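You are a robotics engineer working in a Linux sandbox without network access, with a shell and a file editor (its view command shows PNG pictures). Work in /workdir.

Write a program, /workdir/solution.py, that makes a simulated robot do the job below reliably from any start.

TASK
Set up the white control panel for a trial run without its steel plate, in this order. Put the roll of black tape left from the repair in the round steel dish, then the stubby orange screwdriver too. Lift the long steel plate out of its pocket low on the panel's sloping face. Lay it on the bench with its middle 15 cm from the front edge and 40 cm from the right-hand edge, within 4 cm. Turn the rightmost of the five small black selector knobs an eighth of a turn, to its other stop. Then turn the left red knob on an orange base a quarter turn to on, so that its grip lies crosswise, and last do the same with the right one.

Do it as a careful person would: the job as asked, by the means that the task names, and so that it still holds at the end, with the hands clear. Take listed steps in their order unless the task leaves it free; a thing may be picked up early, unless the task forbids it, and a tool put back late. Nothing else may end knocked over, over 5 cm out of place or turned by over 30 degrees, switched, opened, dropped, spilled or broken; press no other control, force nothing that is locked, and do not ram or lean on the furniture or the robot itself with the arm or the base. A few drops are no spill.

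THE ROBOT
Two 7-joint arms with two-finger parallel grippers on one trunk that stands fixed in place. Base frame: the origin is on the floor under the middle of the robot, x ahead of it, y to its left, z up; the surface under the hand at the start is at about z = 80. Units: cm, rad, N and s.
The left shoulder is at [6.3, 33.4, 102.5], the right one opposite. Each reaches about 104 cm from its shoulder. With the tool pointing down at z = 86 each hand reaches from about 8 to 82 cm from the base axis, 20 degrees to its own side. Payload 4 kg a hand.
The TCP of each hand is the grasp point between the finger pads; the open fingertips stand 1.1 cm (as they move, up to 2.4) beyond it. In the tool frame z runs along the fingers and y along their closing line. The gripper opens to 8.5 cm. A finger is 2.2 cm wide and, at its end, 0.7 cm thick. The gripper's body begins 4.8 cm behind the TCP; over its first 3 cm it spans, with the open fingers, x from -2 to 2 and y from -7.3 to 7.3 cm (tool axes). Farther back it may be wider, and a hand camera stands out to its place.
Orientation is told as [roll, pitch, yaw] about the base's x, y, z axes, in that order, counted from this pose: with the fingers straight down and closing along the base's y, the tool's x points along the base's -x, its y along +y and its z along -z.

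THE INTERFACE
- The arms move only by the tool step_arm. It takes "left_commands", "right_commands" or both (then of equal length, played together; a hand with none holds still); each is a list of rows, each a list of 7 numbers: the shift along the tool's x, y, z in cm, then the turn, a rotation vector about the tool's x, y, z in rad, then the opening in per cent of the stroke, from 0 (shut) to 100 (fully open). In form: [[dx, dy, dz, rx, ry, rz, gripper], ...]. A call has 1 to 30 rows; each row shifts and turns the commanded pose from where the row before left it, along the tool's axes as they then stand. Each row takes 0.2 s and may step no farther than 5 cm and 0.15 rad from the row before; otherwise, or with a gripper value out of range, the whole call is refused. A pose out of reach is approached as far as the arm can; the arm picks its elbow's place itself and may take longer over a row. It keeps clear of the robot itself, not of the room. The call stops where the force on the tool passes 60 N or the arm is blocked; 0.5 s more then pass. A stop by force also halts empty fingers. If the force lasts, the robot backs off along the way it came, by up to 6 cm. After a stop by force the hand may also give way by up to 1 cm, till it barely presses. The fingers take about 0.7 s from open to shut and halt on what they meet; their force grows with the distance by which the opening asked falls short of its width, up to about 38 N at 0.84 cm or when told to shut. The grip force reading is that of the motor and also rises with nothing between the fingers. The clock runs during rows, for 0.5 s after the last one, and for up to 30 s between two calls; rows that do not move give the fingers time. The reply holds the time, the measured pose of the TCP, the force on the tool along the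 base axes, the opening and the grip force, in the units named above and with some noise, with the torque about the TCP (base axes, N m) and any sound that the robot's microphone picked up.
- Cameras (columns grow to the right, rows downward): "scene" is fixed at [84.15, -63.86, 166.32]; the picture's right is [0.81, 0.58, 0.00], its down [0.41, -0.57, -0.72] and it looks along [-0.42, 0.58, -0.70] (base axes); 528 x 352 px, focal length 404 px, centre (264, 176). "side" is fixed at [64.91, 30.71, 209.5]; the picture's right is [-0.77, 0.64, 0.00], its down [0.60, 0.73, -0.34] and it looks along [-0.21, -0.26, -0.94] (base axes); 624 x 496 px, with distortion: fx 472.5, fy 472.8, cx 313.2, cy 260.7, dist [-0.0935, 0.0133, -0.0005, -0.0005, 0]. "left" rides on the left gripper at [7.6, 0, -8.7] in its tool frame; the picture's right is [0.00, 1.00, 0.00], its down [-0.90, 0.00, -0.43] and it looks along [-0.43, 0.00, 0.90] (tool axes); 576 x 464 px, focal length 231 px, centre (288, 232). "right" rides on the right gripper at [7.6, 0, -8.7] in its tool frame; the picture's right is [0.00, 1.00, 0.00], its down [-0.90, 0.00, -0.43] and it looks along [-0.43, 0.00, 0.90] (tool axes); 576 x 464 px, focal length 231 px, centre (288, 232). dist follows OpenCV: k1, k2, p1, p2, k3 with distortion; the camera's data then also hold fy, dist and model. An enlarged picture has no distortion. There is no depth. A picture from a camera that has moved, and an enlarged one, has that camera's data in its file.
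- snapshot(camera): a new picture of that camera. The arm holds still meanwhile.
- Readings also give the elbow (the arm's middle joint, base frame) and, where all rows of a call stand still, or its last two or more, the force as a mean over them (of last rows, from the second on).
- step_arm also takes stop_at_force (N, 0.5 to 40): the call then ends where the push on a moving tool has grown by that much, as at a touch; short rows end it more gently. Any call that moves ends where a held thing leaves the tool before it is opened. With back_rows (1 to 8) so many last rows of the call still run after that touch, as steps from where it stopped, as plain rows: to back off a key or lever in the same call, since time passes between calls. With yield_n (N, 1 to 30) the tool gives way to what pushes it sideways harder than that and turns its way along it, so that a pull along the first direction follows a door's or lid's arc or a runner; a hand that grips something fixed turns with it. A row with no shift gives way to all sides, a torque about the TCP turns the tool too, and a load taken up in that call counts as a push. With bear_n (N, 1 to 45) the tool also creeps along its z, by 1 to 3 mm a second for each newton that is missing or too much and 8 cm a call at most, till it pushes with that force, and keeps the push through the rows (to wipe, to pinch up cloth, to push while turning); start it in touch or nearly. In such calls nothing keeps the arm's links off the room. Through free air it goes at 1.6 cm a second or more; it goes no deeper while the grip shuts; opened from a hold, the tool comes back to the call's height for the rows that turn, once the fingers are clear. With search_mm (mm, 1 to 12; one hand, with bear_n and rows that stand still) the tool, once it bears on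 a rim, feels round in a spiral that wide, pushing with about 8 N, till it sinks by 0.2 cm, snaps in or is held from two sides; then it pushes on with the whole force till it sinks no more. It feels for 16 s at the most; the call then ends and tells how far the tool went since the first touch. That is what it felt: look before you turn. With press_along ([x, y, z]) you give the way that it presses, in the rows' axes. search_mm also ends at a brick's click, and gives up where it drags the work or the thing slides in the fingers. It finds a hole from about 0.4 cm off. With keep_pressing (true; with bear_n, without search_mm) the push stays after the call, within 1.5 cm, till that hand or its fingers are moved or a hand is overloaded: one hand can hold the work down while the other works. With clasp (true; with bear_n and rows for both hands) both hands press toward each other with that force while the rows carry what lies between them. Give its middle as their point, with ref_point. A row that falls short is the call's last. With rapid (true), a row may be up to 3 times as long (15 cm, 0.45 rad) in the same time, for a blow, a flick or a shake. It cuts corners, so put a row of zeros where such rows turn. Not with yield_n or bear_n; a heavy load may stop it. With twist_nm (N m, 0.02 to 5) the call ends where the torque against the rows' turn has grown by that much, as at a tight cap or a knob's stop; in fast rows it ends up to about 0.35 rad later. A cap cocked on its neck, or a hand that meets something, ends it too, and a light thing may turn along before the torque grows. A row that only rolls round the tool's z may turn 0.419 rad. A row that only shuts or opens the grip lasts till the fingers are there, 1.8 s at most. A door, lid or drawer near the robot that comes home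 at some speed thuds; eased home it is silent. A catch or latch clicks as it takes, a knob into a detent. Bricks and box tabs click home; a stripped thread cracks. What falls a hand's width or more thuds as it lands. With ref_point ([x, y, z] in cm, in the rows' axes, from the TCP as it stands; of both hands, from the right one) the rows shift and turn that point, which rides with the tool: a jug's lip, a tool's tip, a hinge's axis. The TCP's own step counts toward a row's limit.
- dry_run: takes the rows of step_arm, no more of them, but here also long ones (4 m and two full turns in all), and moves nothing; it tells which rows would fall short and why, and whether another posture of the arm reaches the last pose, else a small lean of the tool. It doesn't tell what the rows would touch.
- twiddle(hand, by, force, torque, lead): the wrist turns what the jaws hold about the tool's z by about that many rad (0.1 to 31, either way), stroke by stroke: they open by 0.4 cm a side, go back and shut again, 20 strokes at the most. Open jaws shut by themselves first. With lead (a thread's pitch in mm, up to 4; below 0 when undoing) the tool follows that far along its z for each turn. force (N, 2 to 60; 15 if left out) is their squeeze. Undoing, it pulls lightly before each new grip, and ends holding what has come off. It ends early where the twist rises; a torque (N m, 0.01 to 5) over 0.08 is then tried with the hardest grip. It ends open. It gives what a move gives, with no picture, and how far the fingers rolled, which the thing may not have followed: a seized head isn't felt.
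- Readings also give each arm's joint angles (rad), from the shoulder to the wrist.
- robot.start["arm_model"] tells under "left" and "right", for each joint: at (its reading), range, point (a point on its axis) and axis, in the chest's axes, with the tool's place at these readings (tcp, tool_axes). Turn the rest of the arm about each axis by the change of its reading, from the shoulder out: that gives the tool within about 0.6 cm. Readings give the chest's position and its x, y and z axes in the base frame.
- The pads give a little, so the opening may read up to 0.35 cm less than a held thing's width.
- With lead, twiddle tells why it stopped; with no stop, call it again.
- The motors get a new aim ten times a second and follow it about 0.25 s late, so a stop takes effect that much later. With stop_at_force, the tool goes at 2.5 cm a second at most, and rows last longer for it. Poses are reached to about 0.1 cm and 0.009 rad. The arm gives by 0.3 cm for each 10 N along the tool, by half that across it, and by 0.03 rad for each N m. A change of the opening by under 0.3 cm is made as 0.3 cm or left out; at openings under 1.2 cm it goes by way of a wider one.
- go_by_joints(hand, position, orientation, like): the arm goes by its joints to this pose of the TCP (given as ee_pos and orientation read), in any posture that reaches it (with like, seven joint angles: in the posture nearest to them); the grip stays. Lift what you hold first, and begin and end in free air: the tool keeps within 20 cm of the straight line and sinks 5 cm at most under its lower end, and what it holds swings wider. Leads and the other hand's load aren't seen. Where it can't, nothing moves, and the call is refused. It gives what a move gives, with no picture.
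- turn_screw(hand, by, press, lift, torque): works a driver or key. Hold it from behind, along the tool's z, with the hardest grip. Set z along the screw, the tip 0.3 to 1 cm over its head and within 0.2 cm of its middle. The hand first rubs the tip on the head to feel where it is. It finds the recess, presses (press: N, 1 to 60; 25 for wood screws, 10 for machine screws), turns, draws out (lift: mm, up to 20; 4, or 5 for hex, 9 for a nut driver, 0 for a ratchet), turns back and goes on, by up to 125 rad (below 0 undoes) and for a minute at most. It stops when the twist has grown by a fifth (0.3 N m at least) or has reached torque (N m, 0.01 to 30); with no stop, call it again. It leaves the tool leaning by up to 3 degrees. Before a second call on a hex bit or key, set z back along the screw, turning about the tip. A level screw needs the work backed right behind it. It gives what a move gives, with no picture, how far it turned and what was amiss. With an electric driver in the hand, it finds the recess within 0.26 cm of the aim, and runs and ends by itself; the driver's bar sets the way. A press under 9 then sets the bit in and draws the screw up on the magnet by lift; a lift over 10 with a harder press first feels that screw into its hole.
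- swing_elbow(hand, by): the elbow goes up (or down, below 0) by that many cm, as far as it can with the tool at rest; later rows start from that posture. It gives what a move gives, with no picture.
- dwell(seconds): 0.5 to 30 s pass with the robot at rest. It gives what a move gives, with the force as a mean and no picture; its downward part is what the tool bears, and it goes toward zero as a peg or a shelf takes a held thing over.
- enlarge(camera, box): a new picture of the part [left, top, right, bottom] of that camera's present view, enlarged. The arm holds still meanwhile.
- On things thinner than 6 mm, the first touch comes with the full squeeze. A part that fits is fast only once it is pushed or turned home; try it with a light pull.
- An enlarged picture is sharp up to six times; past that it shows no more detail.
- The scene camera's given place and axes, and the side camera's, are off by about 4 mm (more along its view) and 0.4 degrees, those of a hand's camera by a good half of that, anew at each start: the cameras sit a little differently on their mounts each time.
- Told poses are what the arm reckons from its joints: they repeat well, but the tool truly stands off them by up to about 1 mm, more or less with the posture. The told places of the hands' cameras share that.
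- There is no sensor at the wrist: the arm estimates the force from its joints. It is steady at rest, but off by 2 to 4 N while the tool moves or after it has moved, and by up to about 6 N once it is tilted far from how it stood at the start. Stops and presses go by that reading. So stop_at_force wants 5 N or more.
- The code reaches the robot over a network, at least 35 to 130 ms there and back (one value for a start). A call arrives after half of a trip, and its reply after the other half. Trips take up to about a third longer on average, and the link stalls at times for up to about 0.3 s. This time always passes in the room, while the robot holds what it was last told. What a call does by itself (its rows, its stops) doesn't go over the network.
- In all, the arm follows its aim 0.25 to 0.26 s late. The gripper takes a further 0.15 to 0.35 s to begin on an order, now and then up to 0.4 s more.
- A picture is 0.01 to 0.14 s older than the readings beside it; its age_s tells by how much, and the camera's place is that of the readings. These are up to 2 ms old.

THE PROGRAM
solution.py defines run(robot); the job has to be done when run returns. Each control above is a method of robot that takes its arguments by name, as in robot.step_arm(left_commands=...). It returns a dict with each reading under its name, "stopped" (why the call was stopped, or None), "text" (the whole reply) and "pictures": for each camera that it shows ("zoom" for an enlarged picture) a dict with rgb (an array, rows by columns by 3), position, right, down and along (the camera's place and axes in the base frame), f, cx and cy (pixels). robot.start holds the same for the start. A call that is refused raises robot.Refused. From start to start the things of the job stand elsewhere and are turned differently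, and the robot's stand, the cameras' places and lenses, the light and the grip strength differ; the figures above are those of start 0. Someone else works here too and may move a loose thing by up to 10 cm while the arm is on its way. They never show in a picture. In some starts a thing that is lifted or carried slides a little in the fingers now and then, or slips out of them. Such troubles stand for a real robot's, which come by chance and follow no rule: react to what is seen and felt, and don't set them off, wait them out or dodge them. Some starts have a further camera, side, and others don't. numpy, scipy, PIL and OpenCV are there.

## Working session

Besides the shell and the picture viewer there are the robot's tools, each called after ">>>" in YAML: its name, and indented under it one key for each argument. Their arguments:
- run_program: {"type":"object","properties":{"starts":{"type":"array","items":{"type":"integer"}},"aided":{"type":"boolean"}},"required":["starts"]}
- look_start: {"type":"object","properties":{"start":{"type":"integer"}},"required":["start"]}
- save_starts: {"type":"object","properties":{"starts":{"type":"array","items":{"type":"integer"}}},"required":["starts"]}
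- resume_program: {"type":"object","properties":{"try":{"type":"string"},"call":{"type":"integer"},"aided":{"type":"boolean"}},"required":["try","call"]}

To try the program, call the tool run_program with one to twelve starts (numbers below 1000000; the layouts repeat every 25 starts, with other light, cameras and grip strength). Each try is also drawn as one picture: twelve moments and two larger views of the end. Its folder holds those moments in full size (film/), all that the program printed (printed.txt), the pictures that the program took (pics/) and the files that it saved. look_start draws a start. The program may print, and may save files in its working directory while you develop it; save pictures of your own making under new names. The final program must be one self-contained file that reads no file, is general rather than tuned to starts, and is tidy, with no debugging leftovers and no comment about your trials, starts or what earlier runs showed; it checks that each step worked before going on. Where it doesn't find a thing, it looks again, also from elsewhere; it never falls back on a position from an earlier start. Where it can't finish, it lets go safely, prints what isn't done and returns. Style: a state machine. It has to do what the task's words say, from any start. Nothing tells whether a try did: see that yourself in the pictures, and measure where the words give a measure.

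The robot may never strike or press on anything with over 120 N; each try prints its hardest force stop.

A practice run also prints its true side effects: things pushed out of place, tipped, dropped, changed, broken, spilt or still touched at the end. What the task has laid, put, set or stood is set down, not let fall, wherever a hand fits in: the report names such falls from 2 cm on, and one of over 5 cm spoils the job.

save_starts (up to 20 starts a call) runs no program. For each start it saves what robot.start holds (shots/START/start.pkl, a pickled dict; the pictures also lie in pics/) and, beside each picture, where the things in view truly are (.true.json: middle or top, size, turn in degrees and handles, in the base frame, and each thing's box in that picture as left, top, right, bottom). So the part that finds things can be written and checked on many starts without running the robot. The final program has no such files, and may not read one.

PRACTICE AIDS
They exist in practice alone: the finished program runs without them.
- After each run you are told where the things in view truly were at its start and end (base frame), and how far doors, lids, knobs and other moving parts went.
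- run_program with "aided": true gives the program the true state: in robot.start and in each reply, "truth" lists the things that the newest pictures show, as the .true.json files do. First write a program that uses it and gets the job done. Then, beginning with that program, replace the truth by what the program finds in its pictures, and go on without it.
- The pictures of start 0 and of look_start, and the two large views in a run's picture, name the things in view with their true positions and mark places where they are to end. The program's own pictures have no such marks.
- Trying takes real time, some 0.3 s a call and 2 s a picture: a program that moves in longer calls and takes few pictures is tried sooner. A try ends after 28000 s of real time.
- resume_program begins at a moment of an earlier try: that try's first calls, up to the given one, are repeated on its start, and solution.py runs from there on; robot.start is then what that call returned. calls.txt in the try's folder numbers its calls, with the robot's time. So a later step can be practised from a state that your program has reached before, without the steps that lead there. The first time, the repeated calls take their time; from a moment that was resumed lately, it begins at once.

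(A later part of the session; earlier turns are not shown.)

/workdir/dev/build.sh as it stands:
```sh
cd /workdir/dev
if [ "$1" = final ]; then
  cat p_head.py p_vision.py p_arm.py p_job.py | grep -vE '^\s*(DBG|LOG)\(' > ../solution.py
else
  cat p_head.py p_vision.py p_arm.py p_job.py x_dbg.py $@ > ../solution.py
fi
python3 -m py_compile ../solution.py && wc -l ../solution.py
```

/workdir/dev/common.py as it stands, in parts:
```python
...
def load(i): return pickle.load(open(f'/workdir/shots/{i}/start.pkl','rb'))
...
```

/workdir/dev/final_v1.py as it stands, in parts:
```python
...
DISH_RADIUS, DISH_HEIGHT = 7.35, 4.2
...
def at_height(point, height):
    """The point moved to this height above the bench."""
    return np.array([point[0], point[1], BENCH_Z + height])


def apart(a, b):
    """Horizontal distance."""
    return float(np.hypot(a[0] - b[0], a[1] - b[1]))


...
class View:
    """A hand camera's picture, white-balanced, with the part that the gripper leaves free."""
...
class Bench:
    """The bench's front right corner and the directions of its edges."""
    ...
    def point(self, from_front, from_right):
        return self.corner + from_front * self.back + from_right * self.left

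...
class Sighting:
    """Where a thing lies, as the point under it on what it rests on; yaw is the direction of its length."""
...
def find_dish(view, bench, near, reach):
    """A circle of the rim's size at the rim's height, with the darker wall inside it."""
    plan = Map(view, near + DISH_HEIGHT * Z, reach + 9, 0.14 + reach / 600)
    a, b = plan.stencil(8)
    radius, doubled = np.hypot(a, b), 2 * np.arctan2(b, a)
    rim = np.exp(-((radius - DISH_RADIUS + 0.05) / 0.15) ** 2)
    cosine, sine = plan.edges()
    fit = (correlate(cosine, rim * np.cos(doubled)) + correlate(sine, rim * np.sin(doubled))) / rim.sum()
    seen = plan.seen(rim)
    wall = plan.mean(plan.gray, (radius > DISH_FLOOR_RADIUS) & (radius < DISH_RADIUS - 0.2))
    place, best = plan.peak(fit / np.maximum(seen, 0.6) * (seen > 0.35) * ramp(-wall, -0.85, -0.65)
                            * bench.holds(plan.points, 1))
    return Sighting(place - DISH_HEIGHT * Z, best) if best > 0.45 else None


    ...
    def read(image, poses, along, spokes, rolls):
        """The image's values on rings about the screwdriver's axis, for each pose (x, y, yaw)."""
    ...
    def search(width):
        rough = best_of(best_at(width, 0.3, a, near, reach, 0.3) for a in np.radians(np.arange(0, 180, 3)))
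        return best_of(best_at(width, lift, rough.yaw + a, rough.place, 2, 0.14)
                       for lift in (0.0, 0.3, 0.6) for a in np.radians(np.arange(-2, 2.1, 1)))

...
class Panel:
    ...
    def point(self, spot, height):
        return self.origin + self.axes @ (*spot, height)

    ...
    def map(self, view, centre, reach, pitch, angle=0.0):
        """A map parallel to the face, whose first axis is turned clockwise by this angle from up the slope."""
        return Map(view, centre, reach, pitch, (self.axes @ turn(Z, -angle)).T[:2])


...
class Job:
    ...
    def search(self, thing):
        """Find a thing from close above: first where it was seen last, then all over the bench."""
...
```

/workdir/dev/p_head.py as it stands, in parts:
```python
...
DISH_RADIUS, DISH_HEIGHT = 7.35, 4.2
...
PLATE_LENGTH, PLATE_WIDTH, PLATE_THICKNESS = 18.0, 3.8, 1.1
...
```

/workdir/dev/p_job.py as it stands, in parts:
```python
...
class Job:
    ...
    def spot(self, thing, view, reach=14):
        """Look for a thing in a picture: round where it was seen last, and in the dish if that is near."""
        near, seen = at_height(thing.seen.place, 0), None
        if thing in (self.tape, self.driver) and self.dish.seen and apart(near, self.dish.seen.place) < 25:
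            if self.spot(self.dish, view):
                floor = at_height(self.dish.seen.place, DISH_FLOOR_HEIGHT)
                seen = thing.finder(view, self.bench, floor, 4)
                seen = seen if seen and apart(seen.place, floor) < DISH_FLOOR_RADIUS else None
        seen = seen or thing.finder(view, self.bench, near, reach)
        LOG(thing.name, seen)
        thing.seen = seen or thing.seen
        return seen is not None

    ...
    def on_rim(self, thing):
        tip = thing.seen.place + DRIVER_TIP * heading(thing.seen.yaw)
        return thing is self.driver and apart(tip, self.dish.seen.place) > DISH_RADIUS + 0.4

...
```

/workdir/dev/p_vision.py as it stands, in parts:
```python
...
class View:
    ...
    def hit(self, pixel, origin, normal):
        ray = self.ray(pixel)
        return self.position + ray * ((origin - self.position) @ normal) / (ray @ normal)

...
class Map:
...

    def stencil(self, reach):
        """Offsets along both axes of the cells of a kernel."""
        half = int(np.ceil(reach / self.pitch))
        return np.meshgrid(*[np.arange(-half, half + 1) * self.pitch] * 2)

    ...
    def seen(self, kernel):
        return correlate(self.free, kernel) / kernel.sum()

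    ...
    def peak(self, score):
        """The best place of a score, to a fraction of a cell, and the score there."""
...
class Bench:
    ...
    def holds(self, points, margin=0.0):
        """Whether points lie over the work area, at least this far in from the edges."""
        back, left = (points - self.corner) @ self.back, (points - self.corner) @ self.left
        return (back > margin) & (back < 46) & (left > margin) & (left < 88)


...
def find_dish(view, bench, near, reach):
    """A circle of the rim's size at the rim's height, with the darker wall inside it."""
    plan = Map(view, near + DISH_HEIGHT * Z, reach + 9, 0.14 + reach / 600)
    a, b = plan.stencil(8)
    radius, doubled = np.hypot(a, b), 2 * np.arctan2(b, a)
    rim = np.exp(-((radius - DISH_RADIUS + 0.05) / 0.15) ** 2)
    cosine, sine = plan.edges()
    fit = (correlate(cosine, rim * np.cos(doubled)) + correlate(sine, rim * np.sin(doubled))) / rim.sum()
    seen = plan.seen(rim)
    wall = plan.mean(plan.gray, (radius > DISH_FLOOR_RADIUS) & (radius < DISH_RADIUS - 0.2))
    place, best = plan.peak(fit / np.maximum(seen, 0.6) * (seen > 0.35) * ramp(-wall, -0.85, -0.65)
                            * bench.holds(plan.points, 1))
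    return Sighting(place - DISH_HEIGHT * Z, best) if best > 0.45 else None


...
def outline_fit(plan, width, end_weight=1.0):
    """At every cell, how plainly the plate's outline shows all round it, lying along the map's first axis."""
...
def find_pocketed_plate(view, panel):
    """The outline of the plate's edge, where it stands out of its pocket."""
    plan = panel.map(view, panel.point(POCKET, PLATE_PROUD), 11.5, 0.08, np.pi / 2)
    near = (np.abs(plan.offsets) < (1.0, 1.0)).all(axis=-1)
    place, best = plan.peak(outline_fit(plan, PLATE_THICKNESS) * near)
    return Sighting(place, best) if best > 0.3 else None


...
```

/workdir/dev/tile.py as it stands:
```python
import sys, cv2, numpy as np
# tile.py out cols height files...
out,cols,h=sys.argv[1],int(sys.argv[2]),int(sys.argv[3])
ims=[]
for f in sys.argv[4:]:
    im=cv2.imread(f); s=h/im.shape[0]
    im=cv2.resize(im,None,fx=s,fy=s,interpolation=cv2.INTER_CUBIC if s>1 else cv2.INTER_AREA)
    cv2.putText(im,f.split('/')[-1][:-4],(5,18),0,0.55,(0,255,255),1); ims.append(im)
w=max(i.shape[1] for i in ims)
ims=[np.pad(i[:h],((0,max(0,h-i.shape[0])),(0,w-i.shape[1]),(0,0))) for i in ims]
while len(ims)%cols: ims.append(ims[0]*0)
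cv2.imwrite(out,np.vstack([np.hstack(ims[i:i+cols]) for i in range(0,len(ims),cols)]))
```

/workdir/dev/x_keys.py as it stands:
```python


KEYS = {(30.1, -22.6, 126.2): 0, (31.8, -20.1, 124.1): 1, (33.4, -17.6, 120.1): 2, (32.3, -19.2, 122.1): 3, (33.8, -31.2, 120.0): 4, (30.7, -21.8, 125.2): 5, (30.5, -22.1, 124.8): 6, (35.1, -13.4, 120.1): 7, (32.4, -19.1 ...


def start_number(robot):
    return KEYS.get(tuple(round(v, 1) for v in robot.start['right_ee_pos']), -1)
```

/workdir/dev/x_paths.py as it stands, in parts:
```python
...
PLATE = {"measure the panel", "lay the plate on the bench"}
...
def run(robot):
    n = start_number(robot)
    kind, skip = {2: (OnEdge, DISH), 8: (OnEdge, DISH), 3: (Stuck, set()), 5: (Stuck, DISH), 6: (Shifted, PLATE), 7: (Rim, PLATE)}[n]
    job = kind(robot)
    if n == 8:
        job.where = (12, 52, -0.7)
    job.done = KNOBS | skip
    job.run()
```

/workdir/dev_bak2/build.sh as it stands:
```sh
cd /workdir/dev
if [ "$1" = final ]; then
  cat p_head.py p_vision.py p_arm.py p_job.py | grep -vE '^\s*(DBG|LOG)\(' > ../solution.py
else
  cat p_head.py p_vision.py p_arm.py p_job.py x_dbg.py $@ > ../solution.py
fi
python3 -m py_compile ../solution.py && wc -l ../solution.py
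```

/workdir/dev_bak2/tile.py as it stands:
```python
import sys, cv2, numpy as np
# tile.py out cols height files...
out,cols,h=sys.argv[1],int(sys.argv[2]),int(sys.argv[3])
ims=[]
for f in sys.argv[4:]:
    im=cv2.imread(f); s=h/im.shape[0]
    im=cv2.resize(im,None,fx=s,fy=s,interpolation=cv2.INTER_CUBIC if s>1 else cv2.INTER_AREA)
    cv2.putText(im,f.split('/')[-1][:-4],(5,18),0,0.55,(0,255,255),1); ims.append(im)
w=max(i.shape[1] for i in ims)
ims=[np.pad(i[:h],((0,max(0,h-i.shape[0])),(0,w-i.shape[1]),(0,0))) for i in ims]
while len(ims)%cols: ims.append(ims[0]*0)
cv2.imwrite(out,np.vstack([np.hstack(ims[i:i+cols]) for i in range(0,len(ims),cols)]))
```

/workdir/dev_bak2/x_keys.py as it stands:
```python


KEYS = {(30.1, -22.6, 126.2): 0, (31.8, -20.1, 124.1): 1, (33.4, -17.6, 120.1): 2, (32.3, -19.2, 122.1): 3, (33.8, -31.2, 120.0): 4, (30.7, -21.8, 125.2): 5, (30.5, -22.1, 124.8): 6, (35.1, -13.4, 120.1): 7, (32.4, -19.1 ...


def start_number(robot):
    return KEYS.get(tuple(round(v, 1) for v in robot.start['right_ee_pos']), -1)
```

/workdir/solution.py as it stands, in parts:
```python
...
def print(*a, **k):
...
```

```bash
cd /workdir && cp dev/final_v1.py solution.py && md5sum solution.py && cat runs/019_start6/dbg.txt | tail -22 | cut -c1-150; echo; tail -8 runs/019_start7/dbg.txt | cut -c1-150; python3 - <<'E'
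from PIL import Image
import glob
ims=[]
for s in (6,7):
    f=sorted(glob.glob(f'runs/019_start{s}/pics/*.png'))[-1]
    print(f)
    im=Image.open(f).convert('RGB').crop((168,90,408,330)).resize((480,480),Image.LANCZOS)
    ims.append(im)
o=Image.new('RGB',(960,480))
for i,im in enumerate(ims): o.paste(im,(480*i,0))
o.save('dev/o.png')
E
```

```text
d02b74b3c54737ded51a04f1c85177c1  solution.py
      . drv [np.float64(0.56), np.float64(0.48), np.float64(0.56), np.float64(0.48)]
      . drv [np.float64(0.49), np.float64(0.65), np.float64(0.48), np.float64(0.65)]
      . ~ screwdriver ([58.3, -21.53, 80.0], 0.65, 151)
  88.2 s  pick screwdriver
      . drv [np.float64(0.6), np.float64(0.49), np.float64(0.49), np.float64(0.6)]
      . ~ screwdriver ([57.48, -21.18, 80.0], 0.6, 155)
      . grip 0.03 3.6
 102.0 s  put screwdriver
      . bulge 0.0
      . ~ dish ([30.83, -28.3, 80.0], 0.7, 0)
      . ~ dish ([30.96, -28.3, 80.0], 0.71, 0)
      . ~ tape ([33.81, -28.41, 81.4], 0.32, 0)
      . bulge 0.0
      . ~ dish ([30.91, -28.45, 80.0], 0.7, 0)
      . ~ dish ([30.89, -28.47, 80.0], 0.68, 0)
      . ~ tape ([33.9, -28.44, 81.4], 0.34, 0)
      . set down at 0.09 [ 27.54 -30.1   84.32]
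 117.4 s  find screwdriver
      . ~ dish ([30.95, -28.42, 80.0], 0.83, 0)
      . drv [np.float64(0.43), np.float64(0.55), np.float64(0.55), np.float64(0.43)]
      . ~ screwdriver ([27.84, -29.97, 81.4], 0.55, -129)
The job is done.

      . ~ dish ([31.21, -18.69, 80.0], 0.83, 0)
      . ~ tape ([28.39, -16.89, 81.4], 0.21, 0)
      . set down at 1.64 [ 32.77 -18.77  85.88]
  70.3 s  find screwdriver
      . ~ dish ([31.12, -18.52, 80.0], 0.83, 0)
      . drv [np.float64(0.62), np.float64(0.43), np.float64(0.62), np.float64(0.43)]
      . ~ screwdriver ([33.3, -18.59, 81.4], 0.62, -87)
The job is done.
runs/019_start6/pics/107_left.png
runs/019_start7/pics/056_right.png
```

View /workdir/dev/o.png

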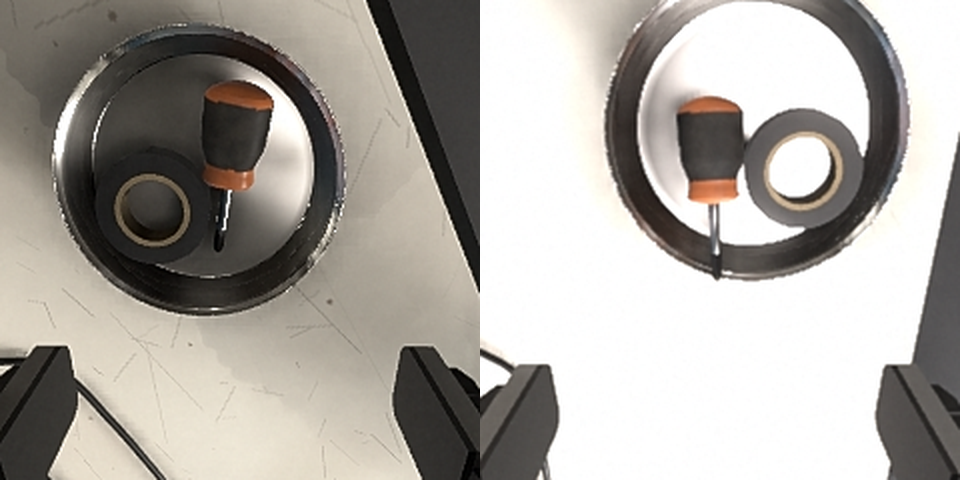

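```bash
cd /workdir && grep -B12 -A9 "lost what" runs/019_start6/dbg.txt | grep -v drv | cut -c1-140; python3 - <<'E'
from PIL import Image
import glob
fs=sorted(glob.glob('runs/019_start6/film/*'))
print([f.split('/')[-1] for f in fs])
E
grep -l -E "lost what|slipped out" runs/0{09,10,11,13,17,18}_*/printed.txt | tr '\n' ' '; sed -n 34,62p runs/019_start6/calls.txt | tr '\n' ';'
```

```text
      . ~ screwdriver ([36.03, -7.72, 80.0], 0.68, -110)
  47.8 s  pick screwdriver
      . ~ dish None
      . ~ screwdriver ([36.13, -7.8, 80.0], 0.58, -112)
      . grip -0.05 3.6
  58.9 s  put screwdriver
      . bulge 0.0
      . ~ dish None
      . ~ dish None
      . ~ dish None
          setback: the left hand has lost what it held
  76.9 s  find screwdriver
      . ~ dish ([31.17, -28.0, 80.0], 0.73, 0)
      . ~ screwdriver None
      . ~ dish ([31.25, -28.27, 80.0], 0.73, 0)
      . ~ screwdriver None
['00_0s.png', '01_12s.png', '02_18s.png', '03_32s.png', '04_45s.png', '05_57s.png', '06_63s.png', '07_77s.png', '08_88s.png', '09_100s.png', '10_106s.png', '11_120s.png']
runs/011_start15/printed.txt runs/017_start108/printed.txt runs/017_start110/printed.txt runs/018_start112/printed.txt runs/018_start122/printed.txt 34 50.2 s snapshot;35 52.2 s step_arm;36 55.0 s step_arm;37 56.9 s step_arm;38 58.9 s step_arm;39 59.5 s dry_run;40 61.7 s step_arm;41 61.8 s snapshot;42 62.7 s step_arm;43 62.8 s dry_run;44 64.0 s step_arm;45 64.1 s snapshot;46 64.3 s dry_run;47 67.3 s step_arm;48 67.4 s snapshot;49 67.6 s dry_run;50 69.4 s step_arm;51 69.5 s snapshot;52 69.9 s dry_run;53 72.1 s step_arm;54 72.9 s step_arm;55 74.1 s step_arm;56 76.9 s step_arm;57 77.0 s dry_run;58 78.4 s step_arm;59 78.5 s snapshot;60 78.8 s dry_run;61 81.8 s step_arm;62 81.9 s snapshot;
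```

View /workdir/runs/019_start6/film.png

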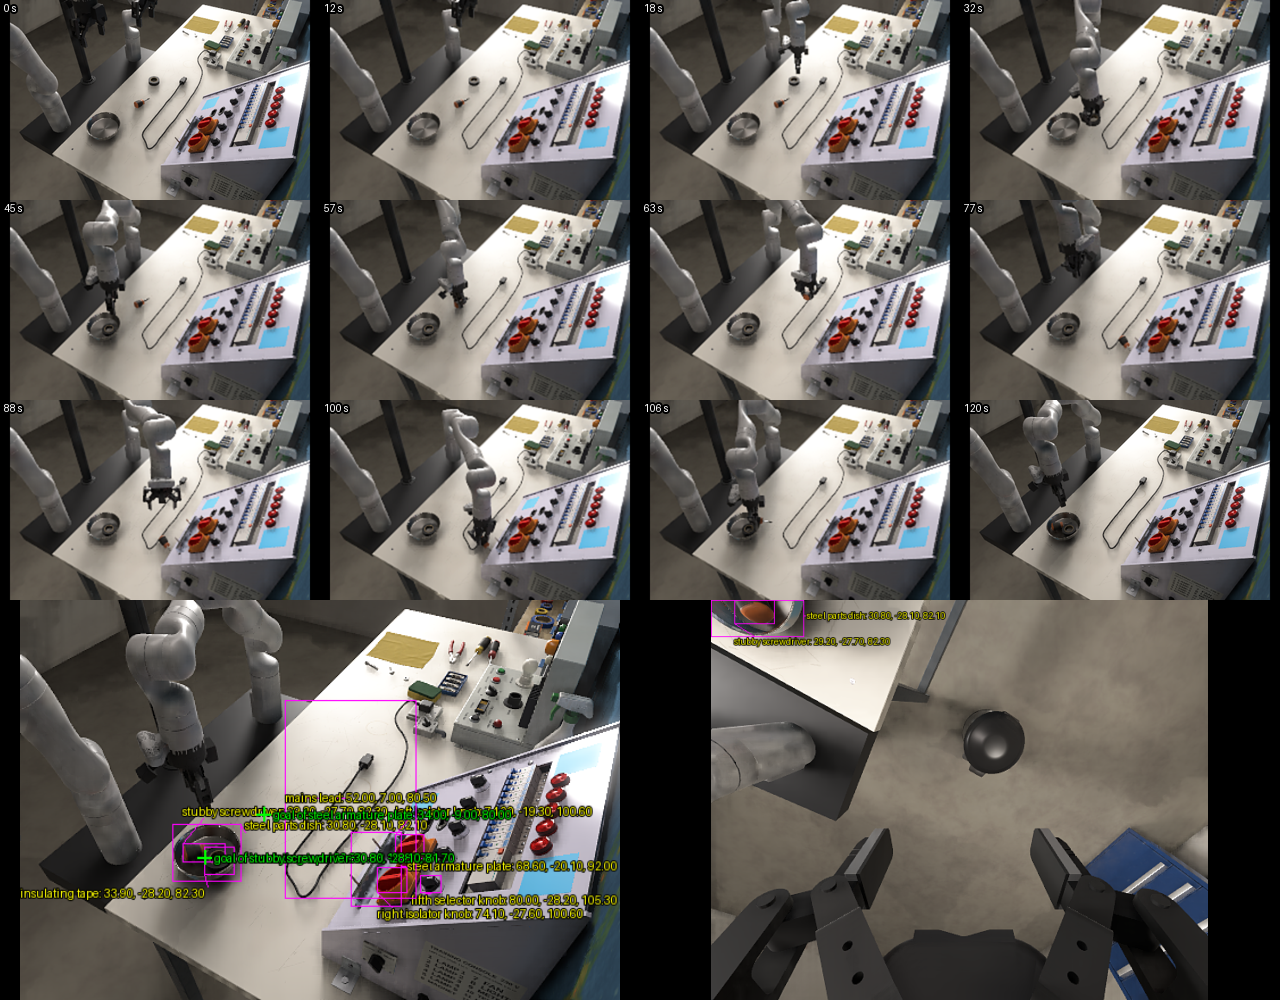

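```bash
cd /workdir && ls runs/019_start6/pics/*.png | sed 's/.*\///' | tr '\n' ' '; python3 - <<'E'
import json,glob,numpy as np
for f in sorted(glob.glob('/workdir/runs/019_start6/pics/*left.json')):
    d=json.load(open(f)); print(f.split('/')[-1], np.round(d['position'],1), np.round(d['along'],2))
E
```

```text
000_left.png 000_right.png 000_scene.png 000_side.png 001_right.png 002_left.png 009_left.png 013_left.png 022_left.png 025_left.png 035_left.png 038_left.png 042_left.png 050_left.png 055_left.png 058_left.png 062_left.png 071_left.png 074_left.png 078_left.png 082_left.png 086_left.png 095_left.png 098_left.png 107_left.png 000_left.json [ 30.2   0.5 132. ] [ 0.43 -0.   -0.9 ]
002_left.json [ 30.2   0.5 132. ] [ 0.43  0.   -0.9 ]
009_left.json [ 31.2  10.7 107.6] [ 0.37  0.22 -0.9 ]
013_left.json [29.3  9.3 99.6] [ 0.37  0.22 -0.9 ]
022_left.json [ 35.  -21.   97.3] [ 0.43  0.   -0.9 ]
025_left.json [ 29.  -28.   97.3] [ 0.43  0.   -0.9 ]
035_left.json [ 31.2 -29.6 107.5] [ 0.38  0.2  -0.9 ]
038_left.json [ 33.5  -8.8 107.5] [ 0.37  0.21 -0.9 ]
042_left.json [ 34.5 -12.4  99.5] [ 0.15  0.4  -0.9 ]
050_left.json [ 49.8 -10.4  97.5] [ 0.    0.43 -0.9 ]
055_left.json [ 49.9 -11.3 107.5] [ 0.    0.43 -0.9 ]
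058_left.json [ 52.9  -8.2 107.5] [-0.43 -0.   -0.9 ]
062_left.json [ 50.2  -2.5 120.5] [-0.43 -0.   -0.9 ]
071_left.json [ 38.1 -18.4 107.6] [-0.43  0.   -0.9 ]
074_left.json [ 35.1 -21.5 107.6] [ 0.    0.43 -0.9 ]
078_left.json [ 30.4 -32.2 121.5] [ 0.06  0.29 -0.95]
082_left.json [ 58.3 -23.4 108.5] [-0.12  0.28 -0.95]
086_left.json [ 52.6 -17.5  97.3] [ 0.54 -0.37 -0.76]
095_left.json [ 29.5 -29.2  97.6] [ 0.38  0.21 -0.9 ]
098_left.json [ 29.8 -29.8  97.6] [ 0.28  0.33 -0.9 ]
107_left.json [ 26.3 -32.5 107.6] [ 0.21  0.38 -0.9 ]
```

```bash
cd /workdir && sed -n 1,36p runs/019_start6/dbg.txt | grep -v drv | cut -c1-140; python3 dev/tile.py dev/o.png 3 340 runs/019_start6/pics/038_left.png runs/019_start6/pics/042_left.png runs/019_start6/pics/050_left.png
```

```text
   0.0 s  survey
   0.0 s  find tape
      . ~ tape ([33.59, 11.84, 80.0], 0.34, 0)
  15.2 s  pick tape
      . ~ tape ([33.59, 11.8, 80.0], 0.38, 0)
      . grip 0.04 6.2
  26.8 s  put tape
      . bulge 3.0
      . ~ dish ([30.88, -27.99, 80.0], 0.63, 0)
      . bulge 0.0
      . ~ dish ([30.73, -28.2, 80.0], 0.78, 0)
      . set down at -0.02 [ 33.7  -28.24  83.81]
  42.6 s  find tape
      . ~ dish ([30.91, -28.38, 80.0], 0.83, 0)
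      . ~ tape ([33.89, -28.44, 81.4], 0.31, 0)
  45.0 s  find screwdriver
      . ~ dish ([51.65, -17.31, 80.0], 0.46, 0)
      . ~ screwdriver ([36.03, -7.72, 80.0], 0.68, -110)
  47.8 s  pick screwdriver
      . ~ dish None
      . ~ screwdriver ([36.13, -7.8, 80.0], 0.58, -112)
      . grip -0.05 3.6
  58.9 s  put screwdriver
      . bulge 0.0
      . ~ dish None
      . ~ dish None
      . ~ dish None
          setback: the left hand has lost what it held
  76.9 s  find screwdriver
      . ~ dish ([31.17, -28.0, 80.0], 0.73, 0)
```

View /workdir/dev/o.png

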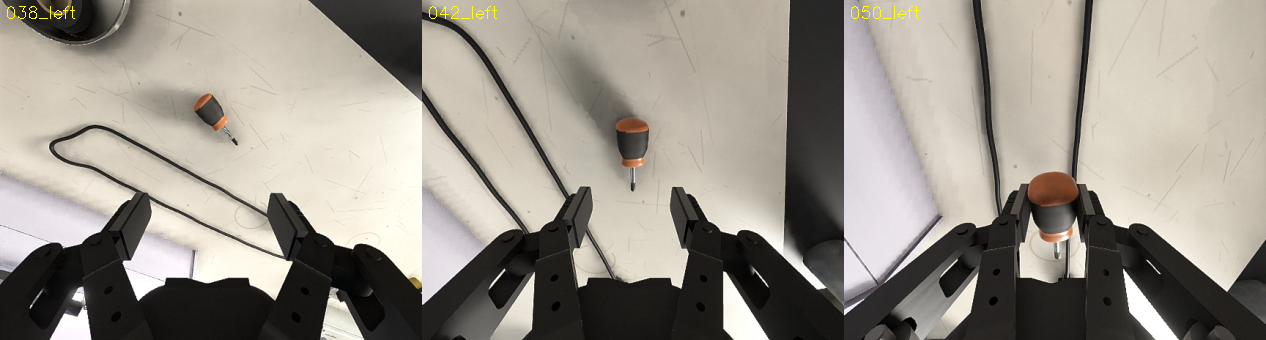

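```bash
cd /workdir && ls shots | head -30 | tr '\n' ' '; ls shots/0 shots/0/pics | head -20 | tr '\n' ' '; python3 -c "
import json,glob
f=glob.glob('shots/0/pics/*scene.true.json')[0]; d=json.load(open(f)); print(str(d)[:600])"; ls runs/018_start112; cat runs/018_start112/pics/009*.json | tr -d ' \n'
```

```text
0 1 10 11 12 13 14 15 16 17 18 19 2 20 21 22 23 24 3 4 5 6 7 8 9 shots/0: pics start.pkl  shots/0/pics: 000_left.json 000_left.png 000_left.true.json 000_right.json 000_right.png 000_right.true.json 000_scene.json 000_scene.png 000_scene.true.json 000_side.json 000_side.png 000_side.true.json {'time_s': 0.0, 'things': [{'name': 'insulating tape', 'centre': [16.2, 22.2, 80.9], 'size': [6.2, 6.2, 1.9], 'yaw': -2.0, 'tilt': 0, 'foot_top_z': [80.0, 81.9], 'box': [238, 126, 256, 142]}, {'name': 'steel parts dish', 'centre': [27.5, -29.3, 82.1], 'size': [15.0, 14.6, 4.2], 'yaw': 139.0, 'tilt': 0, 'foot_top_z': [80.0, 84.2], 'box': [126, 220, 188, 272]}, {'name': 'stubby screwdriver', 'centre': [31.3, 9.3, 81.6], 'size': [9.5, 3.6, 3.3], 'yaw': 174.0, 'tilt': 0, 'foot_top_z': [80.0, 83.3], 'handles': [[33.9, 9.0, 81.6]], 'box': [249, 166, 274, 182]}, {'name': 'steel armature plate', 'cent
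calls.txt
film
film.png
pics
printed.txt
solution.py
{"position":[27.44,25.34,107.59],"right":[0.0002,1.0,-0.001],"down":[0.9019,0.0003,0.4318],"along":[0.4318,-0.001,-0.9019],"f":231.2,"cx":288.0,"cy":232.0,"age_s":0.117}
```

```bash
cd /workdir && cat > dev/t_audit.py <<'E'
"""True and false dish scores over saved hand pictures."""
import sys, json, glob, re, importlib.util, numpy as np, cv2
from PIL import Image
from multiprocessing import Pool
cv2.setNumThreads(1)
spec = importlib.util.spec_from_file_location("S", sys.argv[1]); S = importlib.util.module_from_spec(spec); spec.loader.exec_module(S)
S.DBG = lambda *a: None
def truth(n):
    t = {}
    for f in glob.glob(f"/workdir/shots/{n % 25}/pics/*.true.json"):
        for th in json.load(open(f))["things"]:
            t[th["name"]] = np.array(th.get("centre") or th.get("top") or [0, 0, 0], float)
    return t
def one(run):
    n = int(re.search(r"start(\d+)", run).group(1)); t = truth(n)
    dish = S.at_height(t["steel parts dish"], 0); k = t["fifth selector knob"]
    bench = S.Bench(np.array([k[0] - 61, k[1] - 20.8, 80.]), 0.0)
    out = []
    for f in sorted(glob.glob(run + "/pics/*.json")):
        if not re.search("left|right", f) or "/000_" in f: continue
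        d = json.load(open(f))
        if d["along"][2] > -0.7: continue
        d["rgb"] = np.array(Image.open(f[:-5] + ".png").convert("RGB"))
        if d["rgb"].shape[1] != 576: continue
        held = d["position"][2] < 98.6
        v = S.View(d, 4.5 if held else 8.5, not held)
        high = d["position"][2] > 115
        for near, reach in ((dish, 14), (bench.point(20, 42), 44))[:1 + high]:
            s = S.find_dish(v, bench, near, reach)
            if s: out.append((n, f.split("/")[-1], reach, round(s.score, 2), round(S.apart(s.place, dish), 1), round(S.apart(d["position"], dish)), round(d["position"][2])))
    return out
runs = sorted(sum((glob.glob(f"/workdir/runs/{p}_*") for p in sys.argv[2:]), []))
with Pool(2) as p: res = sum(p.map(one, runs), [])
bad = [r for r in res if r[4] > 2]; good = [r for r in res if r[4] <= 2]
print(len(good), "true; percentiles", np.percentile([r[3] for r in good], [0, 1, 5, 10, 50]))
near = [r for r in good if r[5] < 12 and r[6] < 110]
print(len(near), "true and close", np.percentile([r[3] for r in near], [0, 1, 5, 10, 50]), "worst miss", max(r[4] for r in near))
high = [r for r in good if r[2] == 44]
print(len(high), "true from high", np.percentile([r[3] for r in high], [0, 1, 5, 10, 50]))
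print(len(bad), "false:", sorted(bad, key=lambda r: -r[3])[:14])
E
sed 's/if best > 0.45 else None\n\n\ndef find_driver/X/' dev/final_v1.py > dev/tmp_a.py; python3 - <<'E'
s=open('/workdir/dev/final_v1.py').read()
old="Sighting(place - DISH_HEIGHT * Z, best) if best > 0.45 else None"
assert old in s
open('/workdir/dev/tmp_a.py','w').write(s.replace(old,old.replace('0.45','0.3')))
E
time python3 dev/t_audit.py dev/tmp_a.py 013 017 018 019
```

```text
405 true; percentiles [0.3    0.3708 0.55   0.64   0.77  ]
177 true and close [0.39   0.5828 0.66   0.676  0.81  ] worst miss 0.7
89 true from high [0.53  0.574 0.658 0.67  0.77 ]
41 false: [(6, '082_left.json', 14, 0.54, 3.6, 28, 109), (39, '009_left.json', 14, 0.46, 25.2, 33, 108), (39, '023_left.json', 14, 0.45, 25.2, 33, 108), (6, '038_left.json', 14, 0.45, 23.5, 19, 108), (31, '034_left.json', 14, 0.44, 23.5, 19, 108), (6, '058_left.json', 14, 0.44, 20.9, 30, 108), (114, '044_left.json', 14, 0.42, 25.7, 25, 100), (120, '034_left.json', 14, 0.42, 27.0, 27, 107), (120, '038_left.json', 14, 0.42, 26.8, 25, 99), (122, '009_left.json', 14, 0.42, 3.2, 33, 108), (39, '042_left.json', 14, 0.41, 2.7, 26, 108), (108, '052_right.json', 14, 0.41, 25.1, 31, 108), (122, '120_right.json', 14, 0.41, 28.5, 30, 108), (71, '034_right.json', 14, 0.4, 24.7, 31, 108)]
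real	1m23.582s
user	2m33.450s
sys	0m3.460s
```

```bash
cd /workdir && python3 - <<'E'
def sub(p, old, new):
    s=open(p).read(); assert s.count(old)==1, (p, old, s.count(old)); open(p,'w').write(s.replace(old,new))
sub('dev/p_vision.py', '''    def stencil(self, reach):''', '''    def within(self, reach):
        return np.abs(self.offsets).max(axis=-1) < reach

    def stencil(self, reach):''')
sub('dev/p_vision.py', '''                            * bench.holds(plan.points, 1))
    return Sighting(place - DISH_HEIGHT * Z, best) if best > 0.45 else None''', '''                            * bench.holds(plan.points, 1) * plan.within(reach))
    return Sighting(place - DISH_HEIGHT * Z, best) if best > 0.5 else None''')
sub('dev/p_vision.py', '''    near = (np.abs(plan.offsets) < (1.0, 1.0)).all(axis=-1)
    place, best = plan.peak(outline_fit(plan, PLATE_THICKNESS) * near)''', '''    place, best = plan.peak(outline_fit(plan, PLATE_THICKNESS) * plan.within(1.0))''')
sub('dev/p_job.py', "apart(near, self.dish.seen.place) < 25:", "apart(near, self.dish.seen.place) < 20:")
sub('dev/p_job.py', "> DISH_RADIUS + 0.4", "> DISH_RADIUS - 0.3")
E
cat dev/p_head.py dev/p_vision.py > dev/tmp_a.py
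python3 - <<'E'
s=open('/workdir/dev/tmp_a.py').read()
open('/workdir/dev/tmp_b.py','w').write(s.replace("DISH_HEIGHT * Z, best) if best > 0.5","DISH_HEIGHT * Z, best) if best > 0.3"))
t=open('/workdir/dev/t_audit.py').read()
a=t.index("        high = d["); b=t.index("    return out")
t=t[:a]+'''        if held: continue
        high = d["position"][2] > 115
        centre = S.at_height(v.hit((288, 190), bench.corner, S.Z), 0)
        for name, finder in (("insulating tape", S.find_tape), ("stubby screwdriver", S.find_driver)):
            s = finder(v, bench, centre, 30 if high else 14)
            if s: out.append((n, f.split("/")[-1], name[:6], round(float(s.score), 2), round(min(S.apart(s.place, t[name]), S.apart(s.place, dish) - 4), 1), tuple(int(x) for x in (s.place - bench.corner)[:2]), round(d["position"][2])))
'''+t[b:t.index("bad = [")]+'''for name in ("insula", "stubby"):
    good = [r[3] for r in res if r[2] == name and r[4] <= 4.5]; bad = [r for r in res if r[2] == name and r[4] > 4.5]
    print(name, len(good), np.percentile(good, [0, 1, 5, 50]), len(bad), "elsewhere:", [r[:2] + r[3:] for r in bad][:30])
'''
open('/workdir/dev/t_audit2.py','w').write(t)
E
python3 dev/t_audit.py dev/tmp_b.py 013 017 018 019 | cut -c1-900; python3 dev/t_audit2.py dev/tmp_a.py 017 018
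```

```text
408 true; percentiles [0.3    0.37   0.5335 0.63   0.77  ]
177 true and close [0.39   0.5828 0.66   0.676  0.81  ] worst miss 0.7
89 true from high [0.53  0.574 0.658 0.67  0.77 ]
14 false: [(6, '082_left.json', 14, 0.54, 3.6, 28, 109), (122, '009_left.json', 14, 0.42, 3.2, 33, 108), (39, '042_left.json', 14, 0.41, 2.7, 26, 108), (120, '104_right.json', 14, 0.4, 2.9, 34, 108), (108, '052_right.json', 14, 0.39, 3.3, 31, 108), (105, '057_left.json', 14, 0.38, 3.5, 33, 108), (103, '108_right.json', 14, 0.36, 3.0, 29, 108), (2, '044_right.json', 14, 0.35, 4.9, 33, 108), (39, '009_left.json', 14, 0.34, 3.8, 33, 108), (47, '043_left.json', 14, 0.33, 3.7, 24, 100), (112, '072_right.json', 14, 0.33, 13.0, 28, 100), (117, '104_right.json', 14, 0.32, 5.6, 36, 108), (8, '092_right.json', 14, 0.32, 5.2, 33, 108), (87, '038_right.json', 14, 0.3, 12.5, 28, 100)]
insula 153 [0.17   0.1956 0.246  0.32  ] 2 elsewhere: [(111, '024_right.json', 0.41, 5.3, (16, 59), 108), (111, '028_right.json', 0.4, 5.2, (16, 59), 100)]
stubby 189 [0.35   0.4152 0.45   0.63  ] 6 elsewhere: [(100, '054_left.json', 0.62, 10.1, (19, 63), 108), (100, '057_left.json', 0.81, 10.4, (19, 63), 100), (105, '057_left.json', 0.61, 11.6, (20, 48), 108), (105, '060_left.json', 0.7, 11.8, (20, 48), 100), (110, '059_left.json', 0.68, 7.5, (20, 27), 108), (110, '062_left.json', 0.62, 7.4, (20, 27), 100)]
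```

```bash
cd /workdir && python3 - <<'E'
p='dev/x_paths.py'
s=open(p).read()
s=s.replace("6: (Shifted, PLATE), 7: (Rim, PLATE)}[n]","6: (Shifted, PLATE), 14: (Shifted, PLATE)}.get(n, (Rim, PLATE))")
open(p,'w').write(s)
E
sh dev/build.sh x_keys.py x_paths.py
```

```text
1519 ../solution.py
```

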